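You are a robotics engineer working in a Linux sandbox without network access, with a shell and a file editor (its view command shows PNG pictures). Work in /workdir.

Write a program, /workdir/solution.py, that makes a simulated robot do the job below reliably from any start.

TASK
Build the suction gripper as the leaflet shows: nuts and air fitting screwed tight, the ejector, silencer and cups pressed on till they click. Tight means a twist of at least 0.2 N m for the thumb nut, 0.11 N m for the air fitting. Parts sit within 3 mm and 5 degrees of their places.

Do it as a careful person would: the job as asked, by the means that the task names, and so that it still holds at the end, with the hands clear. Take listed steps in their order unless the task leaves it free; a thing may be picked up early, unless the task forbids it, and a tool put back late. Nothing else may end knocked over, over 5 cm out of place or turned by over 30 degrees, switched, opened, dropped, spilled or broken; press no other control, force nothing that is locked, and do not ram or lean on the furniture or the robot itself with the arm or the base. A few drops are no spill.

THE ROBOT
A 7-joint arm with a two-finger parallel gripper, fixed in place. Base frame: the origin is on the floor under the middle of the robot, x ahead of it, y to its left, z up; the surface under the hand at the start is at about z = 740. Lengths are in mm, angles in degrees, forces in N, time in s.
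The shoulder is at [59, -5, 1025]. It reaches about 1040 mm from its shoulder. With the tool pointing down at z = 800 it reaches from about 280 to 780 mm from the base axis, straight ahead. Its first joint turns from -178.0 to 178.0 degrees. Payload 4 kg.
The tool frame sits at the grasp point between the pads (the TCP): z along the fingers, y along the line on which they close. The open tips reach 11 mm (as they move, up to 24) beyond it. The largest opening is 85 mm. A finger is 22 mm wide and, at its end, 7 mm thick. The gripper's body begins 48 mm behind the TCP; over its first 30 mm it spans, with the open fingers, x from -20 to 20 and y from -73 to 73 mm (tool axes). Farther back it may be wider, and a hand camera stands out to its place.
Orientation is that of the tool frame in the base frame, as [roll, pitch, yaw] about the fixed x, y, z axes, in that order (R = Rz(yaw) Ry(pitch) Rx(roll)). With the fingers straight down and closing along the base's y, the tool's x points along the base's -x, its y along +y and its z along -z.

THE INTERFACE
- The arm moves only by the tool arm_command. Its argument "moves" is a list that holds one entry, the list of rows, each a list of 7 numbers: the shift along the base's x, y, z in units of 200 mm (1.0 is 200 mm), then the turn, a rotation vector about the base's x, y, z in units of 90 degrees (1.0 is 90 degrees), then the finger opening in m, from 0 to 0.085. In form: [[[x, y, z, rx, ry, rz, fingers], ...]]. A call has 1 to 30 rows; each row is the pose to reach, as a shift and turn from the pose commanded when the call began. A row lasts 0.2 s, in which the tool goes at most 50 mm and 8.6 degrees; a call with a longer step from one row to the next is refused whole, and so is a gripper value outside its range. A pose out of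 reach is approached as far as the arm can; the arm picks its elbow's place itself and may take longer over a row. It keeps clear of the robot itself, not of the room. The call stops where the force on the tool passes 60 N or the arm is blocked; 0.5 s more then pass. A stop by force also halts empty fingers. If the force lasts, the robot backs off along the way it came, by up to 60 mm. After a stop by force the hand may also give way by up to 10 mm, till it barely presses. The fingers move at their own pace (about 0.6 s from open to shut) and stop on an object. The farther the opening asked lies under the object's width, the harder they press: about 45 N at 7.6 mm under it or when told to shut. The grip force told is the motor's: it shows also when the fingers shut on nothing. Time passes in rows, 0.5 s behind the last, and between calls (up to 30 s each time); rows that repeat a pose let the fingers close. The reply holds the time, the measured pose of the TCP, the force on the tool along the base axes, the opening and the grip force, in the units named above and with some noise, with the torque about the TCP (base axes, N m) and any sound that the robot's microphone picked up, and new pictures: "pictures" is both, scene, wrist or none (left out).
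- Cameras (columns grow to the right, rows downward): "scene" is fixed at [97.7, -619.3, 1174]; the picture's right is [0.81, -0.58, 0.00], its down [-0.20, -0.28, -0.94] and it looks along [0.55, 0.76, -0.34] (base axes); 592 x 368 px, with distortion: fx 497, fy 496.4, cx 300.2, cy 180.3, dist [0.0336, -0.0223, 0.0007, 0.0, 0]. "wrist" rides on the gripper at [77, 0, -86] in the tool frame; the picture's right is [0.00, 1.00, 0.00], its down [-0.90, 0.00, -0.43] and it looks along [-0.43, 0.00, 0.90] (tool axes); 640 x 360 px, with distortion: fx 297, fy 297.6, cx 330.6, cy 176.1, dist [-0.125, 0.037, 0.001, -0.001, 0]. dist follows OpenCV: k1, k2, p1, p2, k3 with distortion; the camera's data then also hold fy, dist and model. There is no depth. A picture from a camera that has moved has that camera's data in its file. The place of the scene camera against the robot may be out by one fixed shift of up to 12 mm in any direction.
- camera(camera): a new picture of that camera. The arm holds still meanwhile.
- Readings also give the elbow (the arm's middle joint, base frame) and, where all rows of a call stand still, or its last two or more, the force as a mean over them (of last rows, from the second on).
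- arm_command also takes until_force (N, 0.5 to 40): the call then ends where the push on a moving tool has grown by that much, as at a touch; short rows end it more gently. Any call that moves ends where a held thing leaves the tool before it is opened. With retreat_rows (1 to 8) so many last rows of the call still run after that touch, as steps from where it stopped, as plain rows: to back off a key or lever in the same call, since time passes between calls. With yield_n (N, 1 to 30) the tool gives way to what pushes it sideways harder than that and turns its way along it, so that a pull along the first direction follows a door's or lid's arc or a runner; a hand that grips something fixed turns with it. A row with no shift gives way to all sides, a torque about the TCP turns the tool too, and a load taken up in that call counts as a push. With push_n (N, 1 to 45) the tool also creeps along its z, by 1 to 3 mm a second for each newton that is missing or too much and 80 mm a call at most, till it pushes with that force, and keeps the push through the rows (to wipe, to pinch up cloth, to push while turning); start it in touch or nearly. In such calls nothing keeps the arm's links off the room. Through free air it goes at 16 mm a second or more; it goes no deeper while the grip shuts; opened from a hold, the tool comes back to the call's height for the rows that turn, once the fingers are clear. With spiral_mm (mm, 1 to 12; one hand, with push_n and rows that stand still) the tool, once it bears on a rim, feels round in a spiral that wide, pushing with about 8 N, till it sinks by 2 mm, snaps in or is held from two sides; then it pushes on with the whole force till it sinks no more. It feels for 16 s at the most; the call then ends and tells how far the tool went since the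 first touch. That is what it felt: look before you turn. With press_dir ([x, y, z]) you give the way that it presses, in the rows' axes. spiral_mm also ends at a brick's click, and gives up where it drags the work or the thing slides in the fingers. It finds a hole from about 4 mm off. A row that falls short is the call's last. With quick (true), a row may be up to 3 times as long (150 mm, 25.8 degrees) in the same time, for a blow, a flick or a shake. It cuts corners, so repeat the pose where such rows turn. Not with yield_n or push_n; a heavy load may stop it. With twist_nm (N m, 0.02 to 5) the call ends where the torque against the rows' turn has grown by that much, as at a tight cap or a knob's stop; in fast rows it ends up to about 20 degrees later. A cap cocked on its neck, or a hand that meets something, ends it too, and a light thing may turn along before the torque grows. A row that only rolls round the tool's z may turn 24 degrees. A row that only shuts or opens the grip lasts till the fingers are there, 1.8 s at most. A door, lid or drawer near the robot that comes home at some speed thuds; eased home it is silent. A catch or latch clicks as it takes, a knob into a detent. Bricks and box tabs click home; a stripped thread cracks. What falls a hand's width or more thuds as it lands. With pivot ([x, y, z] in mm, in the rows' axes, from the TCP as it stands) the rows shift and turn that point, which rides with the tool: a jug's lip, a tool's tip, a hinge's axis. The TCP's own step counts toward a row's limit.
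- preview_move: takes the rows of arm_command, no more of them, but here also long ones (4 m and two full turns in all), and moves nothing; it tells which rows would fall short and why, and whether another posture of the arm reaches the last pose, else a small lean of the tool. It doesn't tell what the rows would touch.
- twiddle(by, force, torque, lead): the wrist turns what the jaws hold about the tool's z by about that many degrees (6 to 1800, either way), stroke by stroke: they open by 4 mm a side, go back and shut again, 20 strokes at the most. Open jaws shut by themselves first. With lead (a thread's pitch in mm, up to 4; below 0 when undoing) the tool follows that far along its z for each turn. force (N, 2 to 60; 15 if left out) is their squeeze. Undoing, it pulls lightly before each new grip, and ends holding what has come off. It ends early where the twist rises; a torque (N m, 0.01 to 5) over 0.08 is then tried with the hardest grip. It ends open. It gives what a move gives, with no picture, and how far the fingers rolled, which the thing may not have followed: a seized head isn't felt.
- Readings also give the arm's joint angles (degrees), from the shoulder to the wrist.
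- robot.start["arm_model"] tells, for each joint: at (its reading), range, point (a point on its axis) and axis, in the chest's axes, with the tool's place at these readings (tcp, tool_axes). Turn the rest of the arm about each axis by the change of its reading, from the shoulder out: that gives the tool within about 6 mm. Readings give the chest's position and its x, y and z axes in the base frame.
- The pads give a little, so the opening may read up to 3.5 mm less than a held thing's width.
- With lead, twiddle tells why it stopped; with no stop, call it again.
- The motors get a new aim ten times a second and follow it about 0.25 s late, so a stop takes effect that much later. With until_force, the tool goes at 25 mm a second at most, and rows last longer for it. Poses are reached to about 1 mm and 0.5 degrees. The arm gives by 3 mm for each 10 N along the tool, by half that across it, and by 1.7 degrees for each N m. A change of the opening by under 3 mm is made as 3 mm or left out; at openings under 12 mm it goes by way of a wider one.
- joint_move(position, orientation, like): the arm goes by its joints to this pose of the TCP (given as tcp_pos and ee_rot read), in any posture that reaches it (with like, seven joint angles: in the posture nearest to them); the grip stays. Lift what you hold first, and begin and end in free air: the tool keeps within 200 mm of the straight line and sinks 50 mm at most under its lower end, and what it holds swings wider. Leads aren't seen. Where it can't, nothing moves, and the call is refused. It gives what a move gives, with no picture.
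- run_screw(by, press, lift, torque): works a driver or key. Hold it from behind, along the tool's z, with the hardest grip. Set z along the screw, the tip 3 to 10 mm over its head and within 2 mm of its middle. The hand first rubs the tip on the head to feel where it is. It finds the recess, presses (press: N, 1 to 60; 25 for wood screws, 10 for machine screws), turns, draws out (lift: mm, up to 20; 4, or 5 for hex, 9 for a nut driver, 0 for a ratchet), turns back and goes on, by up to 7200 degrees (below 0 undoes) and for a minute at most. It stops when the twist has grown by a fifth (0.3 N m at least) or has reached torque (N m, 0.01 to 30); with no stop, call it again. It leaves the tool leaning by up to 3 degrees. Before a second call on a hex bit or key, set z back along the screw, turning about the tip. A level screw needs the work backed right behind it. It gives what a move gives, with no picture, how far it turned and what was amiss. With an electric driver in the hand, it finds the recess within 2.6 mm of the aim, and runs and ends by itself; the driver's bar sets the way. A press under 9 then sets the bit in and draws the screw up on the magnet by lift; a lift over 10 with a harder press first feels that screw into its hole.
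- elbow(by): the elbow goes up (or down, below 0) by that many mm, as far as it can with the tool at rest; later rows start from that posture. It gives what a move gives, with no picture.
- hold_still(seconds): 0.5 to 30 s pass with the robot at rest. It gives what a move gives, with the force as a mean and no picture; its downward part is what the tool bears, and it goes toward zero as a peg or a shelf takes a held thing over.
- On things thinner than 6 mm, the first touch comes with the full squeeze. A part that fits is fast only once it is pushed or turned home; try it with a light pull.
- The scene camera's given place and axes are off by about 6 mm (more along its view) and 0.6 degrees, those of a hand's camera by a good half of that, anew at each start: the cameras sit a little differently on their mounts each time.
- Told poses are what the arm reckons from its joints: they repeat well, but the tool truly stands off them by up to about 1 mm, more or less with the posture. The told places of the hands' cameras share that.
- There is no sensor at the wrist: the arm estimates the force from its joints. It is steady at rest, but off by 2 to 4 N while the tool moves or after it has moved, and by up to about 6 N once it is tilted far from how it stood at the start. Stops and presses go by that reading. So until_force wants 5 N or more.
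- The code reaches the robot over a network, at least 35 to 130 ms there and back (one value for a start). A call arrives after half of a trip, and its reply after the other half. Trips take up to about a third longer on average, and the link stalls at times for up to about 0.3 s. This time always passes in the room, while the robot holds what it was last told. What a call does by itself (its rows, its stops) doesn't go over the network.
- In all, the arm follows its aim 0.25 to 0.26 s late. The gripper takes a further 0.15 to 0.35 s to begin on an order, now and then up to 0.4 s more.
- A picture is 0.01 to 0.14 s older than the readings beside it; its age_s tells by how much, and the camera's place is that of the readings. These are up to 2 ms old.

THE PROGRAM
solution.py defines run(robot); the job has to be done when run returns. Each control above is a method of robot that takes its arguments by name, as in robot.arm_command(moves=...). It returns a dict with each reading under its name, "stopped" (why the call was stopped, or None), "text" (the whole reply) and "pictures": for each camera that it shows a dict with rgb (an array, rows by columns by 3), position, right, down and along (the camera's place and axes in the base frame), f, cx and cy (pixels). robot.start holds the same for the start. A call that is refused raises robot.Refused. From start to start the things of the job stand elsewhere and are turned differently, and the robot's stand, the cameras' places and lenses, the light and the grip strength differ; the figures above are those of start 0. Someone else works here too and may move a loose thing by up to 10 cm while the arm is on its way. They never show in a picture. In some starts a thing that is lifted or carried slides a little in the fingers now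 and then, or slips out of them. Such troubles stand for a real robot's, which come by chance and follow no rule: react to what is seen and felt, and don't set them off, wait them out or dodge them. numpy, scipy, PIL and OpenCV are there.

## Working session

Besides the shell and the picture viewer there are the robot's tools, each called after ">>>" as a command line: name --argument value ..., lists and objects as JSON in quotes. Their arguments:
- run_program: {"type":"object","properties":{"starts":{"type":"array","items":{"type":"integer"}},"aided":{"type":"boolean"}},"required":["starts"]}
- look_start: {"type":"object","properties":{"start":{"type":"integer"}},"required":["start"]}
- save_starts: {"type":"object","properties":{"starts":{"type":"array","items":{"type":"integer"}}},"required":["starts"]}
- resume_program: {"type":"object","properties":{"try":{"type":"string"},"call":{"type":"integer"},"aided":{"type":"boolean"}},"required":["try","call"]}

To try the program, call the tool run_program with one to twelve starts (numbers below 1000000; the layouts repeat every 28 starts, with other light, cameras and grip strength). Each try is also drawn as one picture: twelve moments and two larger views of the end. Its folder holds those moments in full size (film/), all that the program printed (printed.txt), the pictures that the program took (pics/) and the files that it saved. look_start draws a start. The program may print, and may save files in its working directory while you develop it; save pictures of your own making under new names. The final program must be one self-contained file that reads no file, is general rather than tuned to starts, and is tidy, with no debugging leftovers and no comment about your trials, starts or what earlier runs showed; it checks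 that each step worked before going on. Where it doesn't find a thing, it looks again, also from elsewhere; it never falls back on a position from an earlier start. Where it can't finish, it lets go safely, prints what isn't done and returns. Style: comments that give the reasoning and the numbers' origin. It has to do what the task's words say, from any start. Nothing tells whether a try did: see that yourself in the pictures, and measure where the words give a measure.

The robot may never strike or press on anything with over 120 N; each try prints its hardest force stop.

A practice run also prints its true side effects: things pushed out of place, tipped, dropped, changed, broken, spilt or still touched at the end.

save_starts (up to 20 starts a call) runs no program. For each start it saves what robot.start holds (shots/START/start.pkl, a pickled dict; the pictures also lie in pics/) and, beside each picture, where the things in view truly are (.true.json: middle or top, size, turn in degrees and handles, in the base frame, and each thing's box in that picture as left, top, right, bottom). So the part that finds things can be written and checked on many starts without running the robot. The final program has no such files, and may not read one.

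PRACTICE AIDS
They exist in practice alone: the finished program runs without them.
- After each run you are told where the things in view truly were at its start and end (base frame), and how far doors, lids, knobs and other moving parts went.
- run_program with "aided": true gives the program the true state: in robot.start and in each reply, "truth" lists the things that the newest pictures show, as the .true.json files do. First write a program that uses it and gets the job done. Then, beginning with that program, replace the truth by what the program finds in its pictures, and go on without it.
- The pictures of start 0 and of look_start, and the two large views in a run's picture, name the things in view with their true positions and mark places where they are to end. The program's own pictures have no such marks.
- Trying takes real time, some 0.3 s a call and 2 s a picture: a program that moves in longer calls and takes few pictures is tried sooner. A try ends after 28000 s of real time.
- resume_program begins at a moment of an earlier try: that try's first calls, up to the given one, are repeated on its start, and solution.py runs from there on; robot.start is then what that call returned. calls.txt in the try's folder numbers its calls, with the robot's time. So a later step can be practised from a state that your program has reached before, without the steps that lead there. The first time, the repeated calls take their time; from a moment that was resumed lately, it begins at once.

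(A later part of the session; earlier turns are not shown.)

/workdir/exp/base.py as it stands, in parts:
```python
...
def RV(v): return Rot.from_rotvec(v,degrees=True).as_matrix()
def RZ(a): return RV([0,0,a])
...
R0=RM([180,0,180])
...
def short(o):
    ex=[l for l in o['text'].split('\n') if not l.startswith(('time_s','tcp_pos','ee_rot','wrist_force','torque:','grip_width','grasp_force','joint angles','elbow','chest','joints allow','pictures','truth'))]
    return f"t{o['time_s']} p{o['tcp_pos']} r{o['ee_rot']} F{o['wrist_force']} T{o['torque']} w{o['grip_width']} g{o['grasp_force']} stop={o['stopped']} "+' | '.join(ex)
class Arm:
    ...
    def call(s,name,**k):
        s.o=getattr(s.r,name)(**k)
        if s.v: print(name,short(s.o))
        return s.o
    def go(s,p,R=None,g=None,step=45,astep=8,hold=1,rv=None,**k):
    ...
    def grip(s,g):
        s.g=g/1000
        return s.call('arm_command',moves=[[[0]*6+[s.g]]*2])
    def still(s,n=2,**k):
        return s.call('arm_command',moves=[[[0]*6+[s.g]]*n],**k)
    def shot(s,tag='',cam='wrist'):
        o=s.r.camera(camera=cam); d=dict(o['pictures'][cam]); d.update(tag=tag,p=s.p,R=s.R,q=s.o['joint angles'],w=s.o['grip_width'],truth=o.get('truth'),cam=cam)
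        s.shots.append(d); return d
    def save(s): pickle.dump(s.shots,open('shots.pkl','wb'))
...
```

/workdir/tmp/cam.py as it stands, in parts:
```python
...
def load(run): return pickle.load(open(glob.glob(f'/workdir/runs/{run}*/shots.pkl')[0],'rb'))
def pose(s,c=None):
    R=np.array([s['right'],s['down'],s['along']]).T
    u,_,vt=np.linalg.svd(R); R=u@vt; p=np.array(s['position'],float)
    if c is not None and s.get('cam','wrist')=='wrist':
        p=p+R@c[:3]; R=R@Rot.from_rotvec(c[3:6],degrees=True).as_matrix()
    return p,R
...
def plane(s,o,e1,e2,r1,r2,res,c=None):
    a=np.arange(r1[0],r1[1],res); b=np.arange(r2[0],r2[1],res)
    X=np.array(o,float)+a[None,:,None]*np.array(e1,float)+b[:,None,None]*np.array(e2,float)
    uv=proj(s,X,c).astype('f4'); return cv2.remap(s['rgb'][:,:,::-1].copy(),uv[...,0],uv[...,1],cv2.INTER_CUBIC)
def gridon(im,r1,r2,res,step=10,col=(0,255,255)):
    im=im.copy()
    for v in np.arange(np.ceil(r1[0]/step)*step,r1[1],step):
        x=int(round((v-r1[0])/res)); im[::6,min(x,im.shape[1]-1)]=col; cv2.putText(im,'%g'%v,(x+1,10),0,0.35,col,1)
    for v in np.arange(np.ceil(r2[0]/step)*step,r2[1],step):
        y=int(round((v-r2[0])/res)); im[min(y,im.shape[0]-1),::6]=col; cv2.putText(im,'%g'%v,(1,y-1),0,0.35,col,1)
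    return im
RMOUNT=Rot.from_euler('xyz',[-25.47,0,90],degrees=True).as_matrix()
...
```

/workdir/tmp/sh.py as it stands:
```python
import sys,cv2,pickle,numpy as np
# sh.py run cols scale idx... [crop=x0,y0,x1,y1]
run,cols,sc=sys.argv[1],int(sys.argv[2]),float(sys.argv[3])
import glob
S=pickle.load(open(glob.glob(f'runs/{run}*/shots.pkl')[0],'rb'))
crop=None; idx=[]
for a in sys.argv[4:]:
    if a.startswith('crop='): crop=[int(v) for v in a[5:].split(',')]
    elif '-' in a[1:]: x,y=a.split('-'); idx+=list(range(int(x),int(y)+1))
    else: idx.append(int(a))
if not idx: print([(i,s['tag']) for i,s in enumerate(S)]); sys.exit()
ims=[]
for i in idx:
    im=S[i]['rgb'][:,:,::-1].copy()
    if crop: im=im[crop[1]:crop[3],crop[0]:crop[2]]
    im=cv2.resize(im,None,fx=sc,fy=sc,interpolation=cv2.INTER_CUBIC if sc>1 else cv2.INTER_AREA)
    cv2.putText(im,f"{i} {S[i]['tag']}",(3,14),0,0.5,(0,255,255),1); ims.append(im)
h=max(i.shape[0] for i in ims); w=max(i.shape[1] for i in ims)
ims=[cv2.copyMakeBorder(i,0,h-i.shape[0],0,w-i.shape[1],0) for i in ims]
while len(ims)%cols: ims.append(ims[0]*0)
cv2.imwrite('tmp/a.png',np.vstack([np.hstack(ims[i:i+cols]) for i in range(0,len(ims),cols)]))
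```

View /workdir/tmp/a.png

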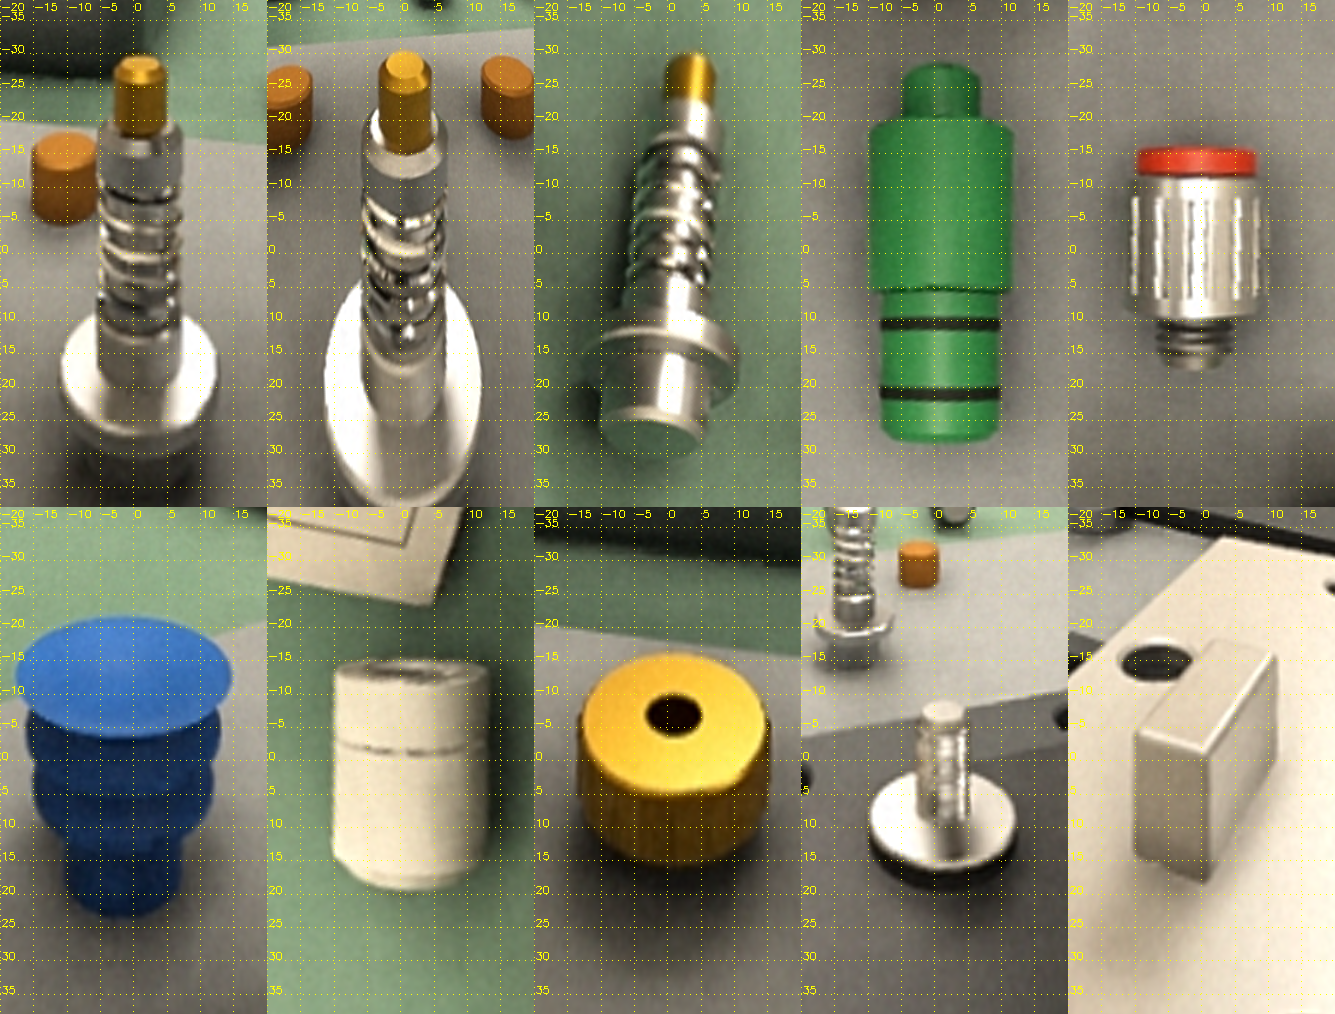

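```bash
cd /workdir
cat > exp/base2.py <<'E'
Z=np.array([0,0,1.]); SH=np.array([60,0,1025.])
def unit(v): v=np.asarray(v,float); return v/np.linalg.norm(v,axis=-1,keepdims=True)
def posture(p,R):
    W=p-309.5*R[:,2]; d=np.linalg.norm(W-SH); u=(W-SH)/d; dd=min(d,734)
    a=(420.8**2-314.3**2+dd*dd)/(2*dd); E=SH+a*u+np.sqrt(420.8**2-a*a)*unit(Z-u[2]*u); f=unit(W-E)
    ax=unit(np.cross(f,R[:,2])); return d,np.degrees(np.arccos(f@R[:,2])),np.degrees(np.arctan2(ax@R[:,0],-ax@R[:,1]))
def down(yaw): return RZ(yaw+180)@R0     # yaw: direction of the camera side
def split(R):
    z=R[:,2]; c=np.cross(-Z,z); s=np.linalg.norm(c); t=c/s*np.degrees(np.arctan2(s,-z[2])) if s>1e-9 else np.zeros(3)
    x=RV(-t)@R[:,0]; return t,np.degrees(np.arctan2(x[1],x[0]))
def wrap(a): return (a+180)%360-180
def tipz(w): return 11+np.sqrt(57.49**2-(w/2-5.7)**2)-44.2
class Arm2(Arm):
    def poses(s,P,hold=1,**k):
        i=0; p0,R0_=s.p,s.R
        while i<len(P):
            rows=[]
            while i<len(P) and len(rows)<30-hold:
                rv=Rot.from_matrix(P[i][1]@R0_.T).as_rotvec(degrees=True)
                if np.linalg.norm(rv)>160: break
                rows.append(list((P[i][0]-p0)/200)+list(rv/90)+[s.g]); i+=1
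            if i==len(P): rows+=[rows[-1]]*hold
            p0,R0_=P[i-1]
            o=s.call('arm_command',moves=[rows],**k)
            if o['stopped']: print('STOP',short(o)); break
        return o
    def travel(s,p,R,z=900,g=None):
        if g is not None: s.g=g/1000
        p=np.array(p,float); a=s.p; P=[]
        t0,y0=split(s.R); t1,y1=split(R)
        az=lambda q: np.degrees(np.arctan2(q[1],q[0]-60))
        j=s.o['joint angles'][6]; r0=j+wrap(y0-az(a)-j); r1=wrap(y1-az(p)); dy=r1-r0+az(p)-az(a)
        z=max(z,p[2]); A=np.array([a[0],a[1],max(z,a[2])]); B=np.array([p[0],p[1],z])
        def seg(u,v,f0,f1):
            n=int(np.ceil(max(np.linalg.norm(v-u)/40,(f1-f0)*(abs(dy)+np.linalg.norm(t1-t0))/8)))
            for i in range(1,n+1):
                f=f0+(f1-f0)*i/n; P.append((u+(v-u)*i/n,RV(t0+(t1-t0)*f)@down(y0+dy*f)))
        seg(a,A,0,0); seg(A,B,0,1); seg(B,p,1,1)
        s.poses(P); s.settle(p,R)
    def settle(s,p,R):
        for k in range(2):
            if np.linalg.norm(s.p-p)<0.45: break
            s.go(p,R)
    def truth(s,name=None,cam='wrist'):
        d=s.shot(name or '',cam); return [t for t in d['truth'] if name is None or name in t['name']]
def tt(T): return '; '.join(f"{t['name'].split()[-1]} {t['centre']} y{t['yaw']} t{t['tilt']}" for t in T)
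E
cat > exp/e3.py <<'E'
M=np.array([654,-20,788.])+[1,0,0]
def mp(u,v,z=0): return M+[v,-u,z]
BORES=[(-32,4),(32,4),(-32,-48),(32,-48)]
def pick(a,c,ztip,w,yaw,lean=0):
    R=RV(np.cross(unit([c[0]-60,c[1],0]),Z)*lean)@down(yaw)
    p=np.array([c[0]+1,c[1],ztip])-R[:,2]*tipz(w)
    a.travel(p-R[:,2]*45,R,g=w+14); a.go(p,R,step=20); a.settle(p,R); a.grip(0); print('grip',short(a.o)); a.shot('grip')
    a.go(p+[0,0,50],step=20)
def run(robot):
    a=Arm2(robot)
    F=[(607,307,747),(696,256,757),(701,203,757),(713,299,747)]
    errs=[(0,0),(1.5,0),(0,-2.5),(-2,2)]
    for f,b,e in zip(F,BORES,errs):
        pick(a,f,f[2]-1,16,-20 if f[0]<710 else 20)
        p=mp(*b,6+3+tipz(16))+[*e,0]
        a.travel(p,down(0),z=870); a.shot('over'); a.v=True
        a.go(p-[0,0,8.5],until_force=6)
        if a.o['stopped']:
            a.still(2,push_n=10,spiral_mm=5); a.still(2)
        a.v=False
        a.grip(26); a.go(a.p+[0,0,50]); print(tt(a.truth('filter')))
    S=[(426,165,769),(452,87,779),(529,105,779)]
    for f,b,e in zip(S,BORES,errs):
        pick(a,f,f[2]-5,12,0)
        p=mp(*b,24+3+tipz(12))+[*e,0]
        a.travel(p,down(0),z=910); a.shot('over'); a.v=True
        a.go(p-[0,0,16],until_force=6)
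        if a.p[2]>p[2]-7:
            a.still(2,push_n=10,spiral_mm=5); a.still(2)
        a.v=False
        a.grip(24); a.go(a.p+[0,0,50]); print(tt(a.truth('stem')))
    # far stem, leaning hand
    f=(760,253,779); R=RV(np.cross(unit([700,253,0]),Z)*12)@down(20)
    p=np.array([761,253,785])-R[:,2]*(tipz(12)-9)
    a.travel(p-R[:,2]*45,R,g=26); a.go(p,R,step=20); a.settle(p,R); a.grip(0); print('grip',short(a.o)); a.go(p+[0,0,50],step=20)
    R2=RZ(-110)@R; q=mp(*BORES[3],35+3)-R2[:,2]*(tipz(12)-9)
    a.travel(q,R2,z=920); a.shot('over'); a.v=True
    a.go(q-[0,0,16],until_force=6)
    if a.p[2]>q[2]-7: a.still(2,push_n=10,spiral_mm=5,press_dir=[0,0,-1]); a.still(2)
    a.v=False
    a.grip(24); a.go(a.p-R2[:,2]*50); print(tt(a.truth('stem')))
    # plate
    pick(a,(465,-40,770),768,10,95)
    p=mp(0,-22,49+3+10+tipz(10)); a.travel(p,down(90),z=920); a.shot('over'); a.v=True
    a.go(p-[0,0,55],until_force=6); a.still(2); a.v=False; print(tt(a.truth()))
    a.save()
E
cat exp/base.py exp/base2.py exp/e3.py > solution.py
```

```text
(no output)
```

>>> run_program --starts '[11]' --aided true

```text
start 11: the program ran to its end; ended at 265 s after 152 calls; force stops 0; side effects: sg plate is still touched; picture: runs/007_start11/film.png
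truly, at the start (base frame, mm): gripper manifold middle [654.0, -20.0, 778.0], turned -90.0 degrees; bronze filter middle [701.0, 203.0, 757.0], turned 117.0 degrees; cup stem middle [529.0, 105.0, 779.0], turned -19.0 degrees; bronze filter middle [713.0, 299.0, 747.0], turned -18.0 degrees; cup stem middle [760.0, 253.0, 779.0], turned -77.0 degrees; bronze filter middle [607.0, 307.0, 747.0], turned -141.0 degrees; cup stem middle [452.0, 87.0, 779.0], turned 57.0 degrees; bronze filter middle [696.0, 256.0, 757.0], turned 165.0 degrees; cup stem middle [426.0, 165.0, 769.0], turned 110.0 degrees; clamp plate middle [465.0, -40.0, 770.0], turned 95.0 degrees; thumb nut middle [636.0, 223.0, 757.0], turned -2.0 degrees; thumb nut middle [503.0, 234.0, 757.0], turned 160.0 degrees; air fitting middle [660.0, -302.0, 761.0], turned 86.0 degrees; ejector cartridge middle [455.0, -273.0, 761.0], turned 133.0 degrees; silencer middle [586.0, -177.0, 761.0], turned -165.0 degrees; suction cup middle [485.0, -201.0, 765.0], turned -47.0 degrees
truly, at the end (base frame, mm): gripper manifold middle [646.0, -20.0, 778.0], turned -91.0 degrees; cup stem middle [599.0, 13.0, 807.0], turned -18.0 degrees; cup stem middle [609.0, -48.0, 817.0], turned 173.0 degrees; cup stem middle [560.0, 54.0, 759.0], turned 119.0 degrees; cup stem middle [651.0, 12.0, 807.0], turned 107.0 degrees; clamp plate middle [633.0, -21.0, 850.0], turned 90.0 degrees; thumb nut middle [636.0, 223.0, 757.0], turned -2.0 degrees; thumb nut middle [503.0, 234.0, 757.0], turned 160.0 degrees; air fitting middle [662.0, -301.0, 761.0], turned 6.0 degrees; ejector cartridge middle [457.0, -271.0, 761.0], turned 44.0 degrees; silencer middle [586.0, -178.0, 762.0], turned -74.0 degrees; suction cup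 middle [485.0, -201.0, 765.0], turned -47.0 degrees; suction cup middle [665.0, -194.0, 765.0], turned 44.0 degrees; suction cup middle [750.0, 44.0, 765.0], turned 80.0 degrees; suction cup middle [730.0, -272.0, 765.0], turned 99.0 degrees; suction gripper kit board middle [608.0, -20.0, 749.0], turned -90.0 degrees
2.2] T[0.21, -0.22, 0.02] w12.8 g37.7 stop=None mean force: [-1.16, -0.85, 1.09] | stops so far: 1
arm_command t225.1 p[606.7, -48.6, 838.7] r[179.8, -12.2, -89.9] F[-1.3, -1.8, 0.3] T[0.37, -0.17, 0.25] w12.8 g37.8 stop=stopped in row 1: the force on the tool changed by as much as was asked; the commanded pose now lies on the row's line, as far along as the tool got stops so far: 1 | stopped in row 1: the force on the tool changed by as much as was asked; the commanded pose now lies on the row's line, as far along as the tool got
arm_command t242.2 p[610.5, -44.4, 838.7] r[180.0, -12.1, -89.9] F[-2.9, 1.5, 6.2] T[-0.01, 0.08, 0.06] w12.8 g37.8 stop=None mean force: [-0.83, -0.86, 7.55] | the tool went since the first touch: [3.3, 4.3, 0.0] | stops so far: 1
arm_command t243.2 p[610.5, -44.5, 838.7] r[180.0, -12.1, -89.9] F[-2.8, 1.3, 6.3] T[0.01, 0.08, 0.07] w12.8 g38.2 stop=None mean force: [-2.86, 1.39, 6.25] | stops so far: 1
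stem [599.0, 13.0, 807.0] y-18.0 t0; stem [610.0, -47.0, 817.0] y173.0 t0; stem [560.0, 54.0, 759.0] y119.0 t99; stem [651.0, 12.0, 807.0] y107.0 t0
grip t257.8 p[466.3, -39.8, 791.8] r[-179.9, 0.0, 95.4] F[-0.4, -0.1, 0.4] T[0.29, 0.18, 0.09] w12.2 g37.7 stop=None mean force: [-0.3, 0.05, 0.36] | stops so far: 1
arm_command t264.0 p[633.5, -20.8, 871.3] r[179.9, 0.0, 90.2] F[-0.3, -0.7, -1.4] T[0.24, -0.13, 0.01] w12.2 g37.9 stop=stopped in row 1: the force on the tool changed by as much as was asked; the commanded pose now lies on the row's line, as far along as the tool got stops so far: 1 | stopped in row 1: the force on the tool changed by as much as was asked; the commanded pose now lies on the row's line, as far along as the tool got
arm_command t264.9 p[633.5, -20.8, 871.3] r[179.9, 0.0, 90.3] F[-0.3, -0.8, -1.9] T[0.26, -0.13, 0.02] w12.2 g37.9 stop=None mean force: [-0.29, -0.7, -1.86] | stops so far: 1
manifold [646.0, -20.0, 778.0] y-91.0 t0; filter [599.0, 13.0, 771.0] y142.0 t0; stem [599.0, 13.0, 807.0] y-18.0 t0; filter [713.0, 299.0, 747.0] y-18.0 t0; stem [609.0, -48.0, 817.0] y173.0 t3; filter [651.0, 12.0, 771.0] y-123.0 t0; stem [560.0, 54.0, 759.0] y119.0 t99; filter [651.0, -52.0, 771.0] y-170.0 t0; stem [651.0, 12.0, 807.0] y107.0 t0; plate [633.0, -21.0, 850.0] y90.0 t0; nut [636.0, 223.0, 757.0] y-2.0 t0; nut [503.0, 234.0, 757.0] y160.0 t0; fitting [662.0, -301.0, 761.0] y6.0 t90; cartridge [457.0, -271.0, 761.0] y44.0 t90; silencer [586.0, -178.0, 762.0] y-74.0 t90; cup [485.0, -201.0, 765.0] y-47.0 t0
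```

```bash
cd /workdir; sed -e 's/stopped in row 1: the force on the tool changed by as much as was asked; the commanded pose now lies on the row.s line, as far along as the tool got/UF/g' runs/007*/printed.txt | cut -c1-420 | head -60; python3 tmp/sh.py 007 1 1
```

```text
grip t12.7 p[607.6, 302.4, 774.2] r[179.5, -0.5, -20.2] F[-6.9, -9.3, 14.3] T[-0.03, 0.23, -0.05] w15.4 g37.6 stop=None mean force: [-6.39, -6.44, 16.28]
arm_command t18.6 p[660.4, 12.0, 815.9] r[-179.9, 0.1, -0.3] F[1.6, -2.1, 0.1] T[0.32, 0.14, -0.04] w15.4 g37.4 stop=stopped in row 2: the force on the tool changed by as much as was asked; the commanded pose now lies on the row's line, as far along as the tool got stopped in row 2: the force on the tool changed by as much as was asked; the commanded pose now lies on the row's line, as far along as the tool got
arm_command t36.0 p[657.1, 10.2, 812.5] r[-179.9, -0.3, 1.0] F[1.0, -1.4, 7.0] T[0.0, 0.05, 0.01] w15.4 g38.0 stop=None mean force: [0.15, -1.53, 7.48] | the tool went since the first touch: [-3.2, -1.7, 0.0]
arm_command t37.0 p[657.1, 10.2, 812.5] r[-179.9, -0.3, 1.0] F[0.9, -1.4, 6.9] T[-0.01, 0.04, 0.01] w15.4 g37.8 stop=None mean force: [0.99, -1.34, 6.93]
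filter [701.0, 203.0, 757.0] y117.0 t0; filter [713.0, 299.0, 747.0] y-18.0 t0; filter [656.0, 10.0, 771.0] y-122.0 t0; filter [696.0, 256.0, 757.0] y165.0 t0
grip t49.7 p[696.9, 255.8, 780.5] r[-180.0, 0.0, -20.3] F[0.8, -2.6, -0.2] T[0.38, 0.1, -0.07] w15.7 g38.0 stop=None mean force: [0.81, -2.27, -0.14]
arm_command t55.3 p[660.4, -51.9, 818.0] r[180.0, -0.2, 0.0] F[-0.2, -1.3, 0.3] T[0.41, 0.01, 0.09] w15.7 g37.2 stop=stopped in row 2: the force on the tool changed by as much as was asked; the commanded pose now lies on the row's line, as far along as the tool got stopped in row 2: the force on the tool changed by as much as was asked; the commanded pose now lies on the row's line, as far along as the tool got
arm_command t59.6 p[657.2, -53.7, 812.4] r[179.9, 0.2, 0.0] F[0.6, -1.6, 0.9] T[0.28, 0.14, 0.12] w15.7 g37.8 stop=stopped in row 2: it sank and bears again, or is held from two sides; the commanded pose is now the measured one mean force: [-1.29, -1.33, 6.83] | the tool went since the first touch: [-3.7, -1.5, -5.6] | stopped in row 2: it sank and bears again, or is held from two sides; the commanded pose is now the
arm_command t60.6 p[657.2, -53.7, 812.4] r[179.9, 0.2, 0.0] F[0.4, -1.4, 1.0] T[0.27, 0.14, 0.12] w15.7 g37.9 stop=None mean force: [0.4, -1.49, 1.05]
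filter [701.0, 203.0, 757.0] y117.0 t0; filter [713.0, 299.0, 747.0] y-18.0 t0; filter [656.0, 10.0, 771.0] y-122.0 t0; filter [657.0, -54.0, 771.0] y-168.0 t0
grip t71.7 p[701.9, 202.7, 779.6] r[180.0, 0.0, -19.8] F[1.9, -1.8, 0.9] T[0.49, 0.24, -0.01] w15.7 g37.8 stop=None mean force: [1.6, -1.76, 0.81]
arm_command t78.8 p[606.7, 9.4, 816.8] r[179.5, 0.1, 0.3] F[-0.1, 0.4, 2.0] T[0.07, 0.1, 0.13] w15.7 g37.7 stop=stopped in row 2: the force on the tool changed by as much as was asked; the commanded pose now lies on the row's line, as far along as the tool got stopped in row 2: the force on the tool changed by as much as was asked; the commanded pose now lies on the row's line, as far along as the tool got
arm_command t96.0 p[601.0, 12.7, 812.6] r[180.0, 1.0, 1.3] F[-10.6, -3.6, 11.9] T[0.51, 0.15, 0.02] w15.7 g38.2 stop=None mean force: [-0.03, -1.31, 7.86] | the tool went since the first touch: [-5.6, 3.3, -4.1]
arm_command t97.0 p[601.1, 12.8, 812.6] r[180.0, 1.0, 1.3] F[-10.2, -3.6, 11.2] T[0.52, 0.16, 0.02] w15.7 g37.7 stop=None mean force: [-10.26, -3.55, 11.3]
filter [599.0, 13.0, 771.0] y142.0 t0; filter [713.0, 299.0, 747.0] y-18.0 t0; filter [651.0, 12.0, 771.0] y-123.0 t0; filter [651.0, -52.0, 771.0] y-170.0 t0
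grip t111.5 p[717.5, 304.2, 789.3] r[-179.8, -1.1, 20.2] F[-2.0, 3.9, 19.0] T[0.68, -0.14, 0.14] w0.0 g27.5 stop=None mean force: [-2.0, 2.17, 19.41] | stops so far: 1
arm_command t119.4 p[605.3, -50.2, 813.1] r[-179.7, 0.0, 0.3] F[-0.2, -1.0, 0.8] T[0.24, 0.01, 0.08] w0.0 g27.6 stop=None stops so far: 1
filter [599.0, 13.0, 771.0] y142.0 t0; filter [713.0, 299.0, 747.0] y-18.0 t0; filter [651.0, 12.0, 771.0] y-123.0 t0; filter [651.0, -52.0, 771.0] y-170.0 t0
grip t131.7 p[426.5, 165.2, 787.9] r[179.9, 0.0, 0.0] F[-0.5, -1.1, -0.3] T[0.33, -0.13, 0.05] w12.8 g38.2 stop=None mean force: [-0.56, -1.09, -0.1] | stops so far: 1
arm_command t139.3 p[659.0, 12.0, 835.5] r[180.0, 0.1, 0.1] F[-0.2, -1.7, 1.2] T[0.39, -0.01, 0.0] w12.8 g37.9 stop=UF stops so far: 1 | UF
arm_command t156.4 p[654.0, 13.0, 835.4] r[179.8, -0.5, -0.2] F[-0.5, -4.8, 8.5] T[0.18, 0.1, 0.02] w12.8 g38.1 stop=None mean force: [0.17, -1.26, 7.19] | the tool went since the first touch: [-5.3, 0.9, -0.1] | stops so far: 1
arm_command t157.5 p[654.0, 13.1, 835.4] r[179.8, -0.5, -0.2] F[-0.7, -4.6, 8.3] T[0.16, 0.09, 0.02] w12.8 g37.7 stop=None mean force: [-0.5, -4.57, 8.4] | stops so far: 1
stem [529.0, 105.0, 779.0] y-19.0 t0; stem [760.0, 253.0, 779.0] y-77.0 t0; stem [452.0, 87.0, 779.0] y57.0 t0; stem [651.0, 12.0, 807.0] y107.0 t0
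grip t169.8 p[453.2, 86.7, 799.1] r[-179.9, 0.1, -0.4] F[0.4, -1.0, 1.1] T[0.31, 0.07, -0.11] w12.8 g38.0 stop=None mean force: [0.05, -0.57, 1.29] | stops so far: 1
STOP t172.8 p[548.9, 22.8, 909.8] r[179.9, 0.3, 0.0] F[0.9, -1.6, 0.7] T[0.26, 0.15, -0.03] w0.0 g30.3 stop=stopped in row 6: the held thing left the tool; the commanded pose is now the measured one stops so far: 1 | stopped in row 6: the held thing left the tool; the commanded pose is now the measured one
arm_command t176.9 p[660.2, -52.3, 822.7] r[179.9, -0.1, 0.1] F[-0.1, -0.9, 0.7] T[0.36, -0.08, 0.0] w0.0 g30.6 stop=None stops so far: 1
stem [529.0, 105.0, 779.0] y-19.0 t0; stem [760.0, 253.0, 779.0] y-77.0 t0; stem [560.0, 54.0, 759.0] y119.0 t99; stem [651.0, 12.0, 807.0] y107.0 t0
grip t186.9 p[530.3, 105.0, 798.4] r[179.9, -0.1, 0.0] F[-1.7, -1.3, 0.7] T[0.34, -0.33, 0.04] w12.8 g37.6 stop=None mean force: [-1.37, -1.26, 0.38] | stops so far: 1
arm_command t193.8 p[606.4, 10.1, 836.2] r[-180.0, 0.1, -0.1] F[-1.8, -0.5, 0.8] T[0.24, -0.25, 0.06] w12.8 g38.3 stop=UF stops so far: 1 | UF
arm_command t205.5 p[600.8, 13.2, 826.6] r[179.5, 0.2, 0.2] F[-0.5, -2.2, 0.5] T[0.3, -0.05, 0.11] w12.8 g37.9 stop=stopped in row 2: it sank and bears again, or is held from two sides; the commanded pose is now the measured one mean force: [-0.52, -1.15, 7.18] | the tool went since the first touch: [-6.0, 3.2, -9.6] | stops so far: 1 | stopped in row 2: it sank and bears again, or is held from two sides; the command
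arm_command t206.5 p[600.9, 13.2, 826.6] r[179.6, 0.2, 0.1] F[-0.5, -1.8, 0.5] T[0.33, -0.06, 0.09] w12.8 g38.5 stop=None mean force: [-0.6, -1.9, 0.5] | stops so far: 1
stem [599.0, 13.0, 807.0] y-18.0 t0; stem [760.0, 253.0, 779.0] y-77.0 t0; stem [560.0, 54.0, 759.0] y119.0 t99; stem [651.0, 12.0, 807.0] y107.0 t0
grip t217.4 p[757.8, 251.7, 800.7] r[179.8, -12.2, 19.9] F[-2.1, -1.2, 2.2] T[0.21, -0.22, 0.02] w12.8 g37.7 stop=None mean force: [-1.16, -0.85, 1.09] | stops so far: 1
arm_command t225.1 p[606.7, -48.6, 838.7] r[179.8, -12.2, -89.9] F[-1.3, -1.8, 0.3] T[0.37, -0.17, 0.25] w12.8 g37.8 stop=UF stops so far: 1 | UF
arm_command t242.2 p[610.5, -44.4, 838.7] r[180.0, -12.1, -89.9] F[-2.9, 1.5, 6.2] T[-0.01, 0.08, 0.06] w12.8 g37.8 stop=None mean force: [-0.83, -0.86, 7.55] | the tool went since the first touch: [3.3, 4.3, 0.0] | stops so far: 1
arm_command t243.2 p[610.5, -44.5, 838.7] r[180.0, -12.1, -89.9] F[-2.8, 1.3, 6.3] T[0.01, 0.08, 0.07] w12.8 g38.2 stop=None mean force: [-2.86, 1.39, 6.25] | stops so far: 1
stem [599.0, 13.0, 807.0] y-18.0 t0; stem [610.0, -47.0, 817.0] y173.0 t0; stem [560.0, 54.0, 759.0] y119.0 t99; stem [651.0, 12.0, 807.0] y107.0 t0
grip t257.8 p[466.3, -39.8, 791.8] r[-179.9, 0.0, 95.4] F[-0.4, -0.1, 0.4] T[0.29, 0.18, 0.09] w12.2 g37.7 stop=None mean force: [-0.3, 0.05, 0.36] | stops so far: 1
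arm_command t264.0 p[633.5, -20.8, 871.3] r[179.9, 0.0, 90.2] F[-0.3, -0.7, -1.4] T[0.24, -0.13, 0.01] w12.2 g37.9 stop=UF stops so far: 1 | UF
arm_command t264.9 p[633.5, -20.8, 871.3] r[179.9, 0.0, 90.3] F[-0.3, -0.8, -1.9] T[0.26, -0.13, 0.02] w12.2 g37.9 stop=None mean force: [-0.29, -0.7, -1.86] | stops so far: 1
manifold [646.0, -20.0, 778.0] y-91.0 t0; filter [599.0, 13.0, 771.0] y142.0 t0; stem [599.0, 13.0, 807.0] y-18.0 t0; filter [713.0, 299.0, 747.0] y-18.0 t0; stem [609.0, -48.0, 817.0] y173.0 t3; filter [651.0, 12.0, 771.0] y-123.0 t0; stem [560.0, 54.0, 759.0] y119.0 t99; filter [651.0, -52.0, 771.0] y-170.0 t0; stem [651.0, 12.0, 807.0] y107.0 t0; plate [633.0, -21.0, 850.0] y90.0 t0; nut [636.0, 223.0, 757.0] y-2.
[(0, 'grip'), (1, 'over'), (2, 'filter'), (3, 'grip'), (4, 'over'), (5, 'filter'), (6, 'grip'), (7, 'over'), (8, 'filter'), (9, 'grip'), (10, 'over'), (11, 'filter'), (12, 'grip'), (13, 'over'), (14, 'stem'), (15, 'grip'), (16, 'over'), (17, 'stem'), (18, 'grip'), (19, 'over'), (20, 'stem'), (21, 'over'), (22, 'stem'), (23, 'grip'), (24, 'over'), (25, '')]
```

```bash
cd /workdir
cd tmp; cat > c5.py <<'E'
from cam import *
d=pickle.load(open('../shots/0/start.pkl','rb')); s=d['pictures']['wrist']
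im=plane(s,[608,30,750],[0,-1,0],[-1,0,0],(-560,480),(-330,260),0.85); 
cv2.imwrite('a.png',gridon(im,(-560,480),(-330,260),0.85,40))
E
python3 c5.py
```

```text
(no output)
```

View /workdir/tmp/a.png

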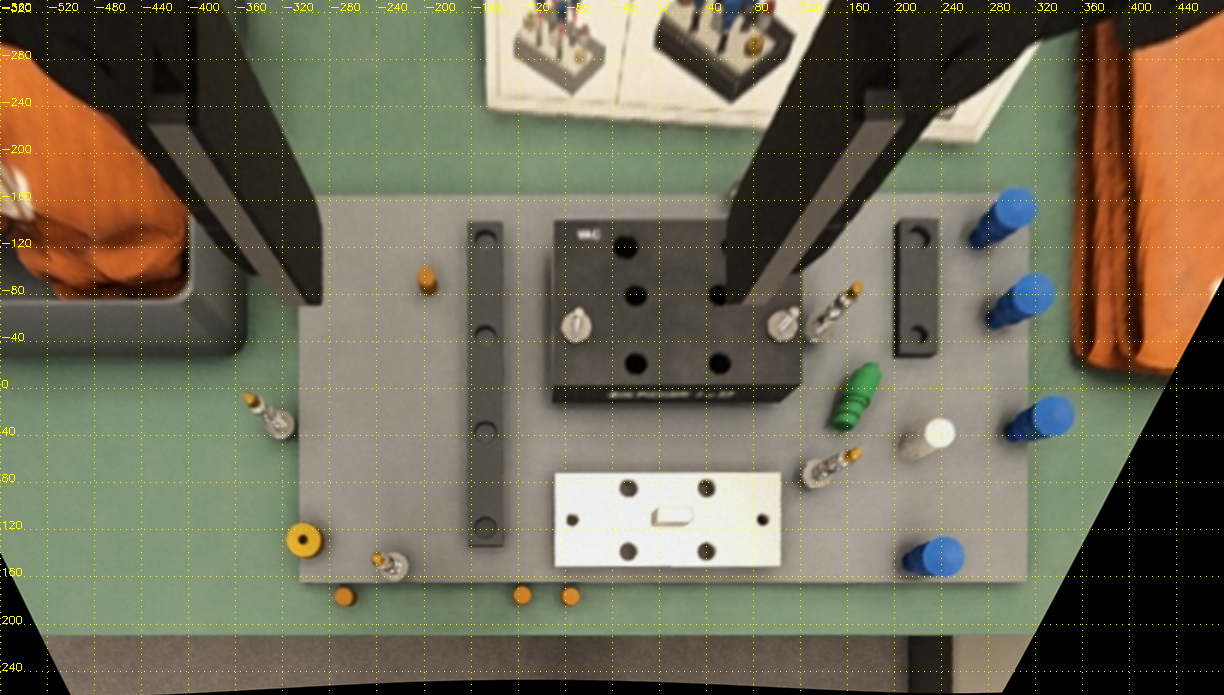

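```bash
cd /workdir/tmp; cat > c6.py <<'E'
from cam import *
np.set_printoptions(suppress=True,precision=2)
for runs in (('005','006'),('007',)):
    S=[s for r in runs for s in load(r) if s['cam']=='wrist' and 'fing' not in s['tag']]
    def f(x):
        r=[]
        for s in S:
            p,R=pose(s); r.append(np.r_[p-s['p']-s['R']@x[:3]-x[6:9], Rot.from_matrix(R@(s['R']@RMOUNT@Rot.from_rotvec(x[3:6],degrees=True).as_matrix()).T).as_rotvec(degrees=True)*3-x[9:12]*3])
        return np.concatenate(r)
    o=least_squares(lambda x:np.r_[f(x),x[6:]*0.01],np.r_[77,0,-86,np.zeros(9)]); print(o.x)
    r=f(o.x).reshape(-1,6); r[:,3:]/=3; print(r.std(0))
    for s,q in list(zip(S,r))[::3]: print(s['tag'],s['p'],q)
E
python3 c6.py
```

```text
[ 76.77   0.03 -86.13  -0.02   0.02  -0.02  -0.7    0.24   0.03  -0.06
  -0.11   0.01]
[0.21 0.17 0.18 0.03 0.03 0.04]
man [559.9 180.2 979.9] [ 0.16 -0.19  0.04  0.08 -0.07 -0.02]
man120 [605.  180.2 899.8] [ 0.17  0.29 -0.02 -0.04 -0.02  0.04]
manTop [603.8 212.4 843.9] [-0.04 -0.07  0.03 -0.04  0.   -0.04]
ej [449.6  81.1 788.8] [ 0.25  0.07 -0.07  0.01 -0.04  0.06]
stemup [563.6 371.5 841.1] [-0.05 -0.05 -0.13  0.01 -0.01  0.03]
stem [562.3 394.1 819.4] [-0.01  0.16  0.06  0.02 -0.05  0.02]
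filt [588.9 443.2 806. ] [-0.17 -0.3   0.07  0.02  0.03  0.04]
x [502.7 192.6 814.3] [ 0.22  0.14 -0.12 -0.05 -0.02  0.05]
sil [821.2 -59.3 816.6] [ 0.24 -0.06 -0.21  0.01  0.02 -0.03]
[ 76.81   0.05 -85.76  -0.02  -0.03   0.07   1.18   0.42   0.31   0.
   0.06   0.1 ]
[0.11 0.15 0.18 0.03 0.03 0.03]
grip [607.6 302.4 774.2] [ 0.1  -0.01 -0.13  0.02 -0.01  0.01]
grip [696.9 255.8 780.5] [-0.2   0.08 -0.17 -0.03  0.    0.04]
grip [701.9 202.7 779.6] [-0.13  0.05  0.13  0.04 -0.01 -0.02]
grip [717.5 304.2 789.3] [ 0.18  0.26 -0.13  0.05 -0.03 -0.02]
grip [426.5 165.2 787.9] [ 0.01  0.18 -0.07  0.03 -0.04  0.04]
grip [453.2  86.7 799.1] [-0.03  0.02 -0.13 -0.02 -0.05  0.02]
grip [530.3 105.  798.4] [ 0.06  0.28 -0.2  -0.03  0.01  0.01]
over [606.6 -48.9 840.8] [-0.03  0.03  0.04  0.03 -0.02  0.06]
over [633.1 -20.4 874.2] [-0.08 -0.23  0.23  0.03  0.03 -0.04]
```

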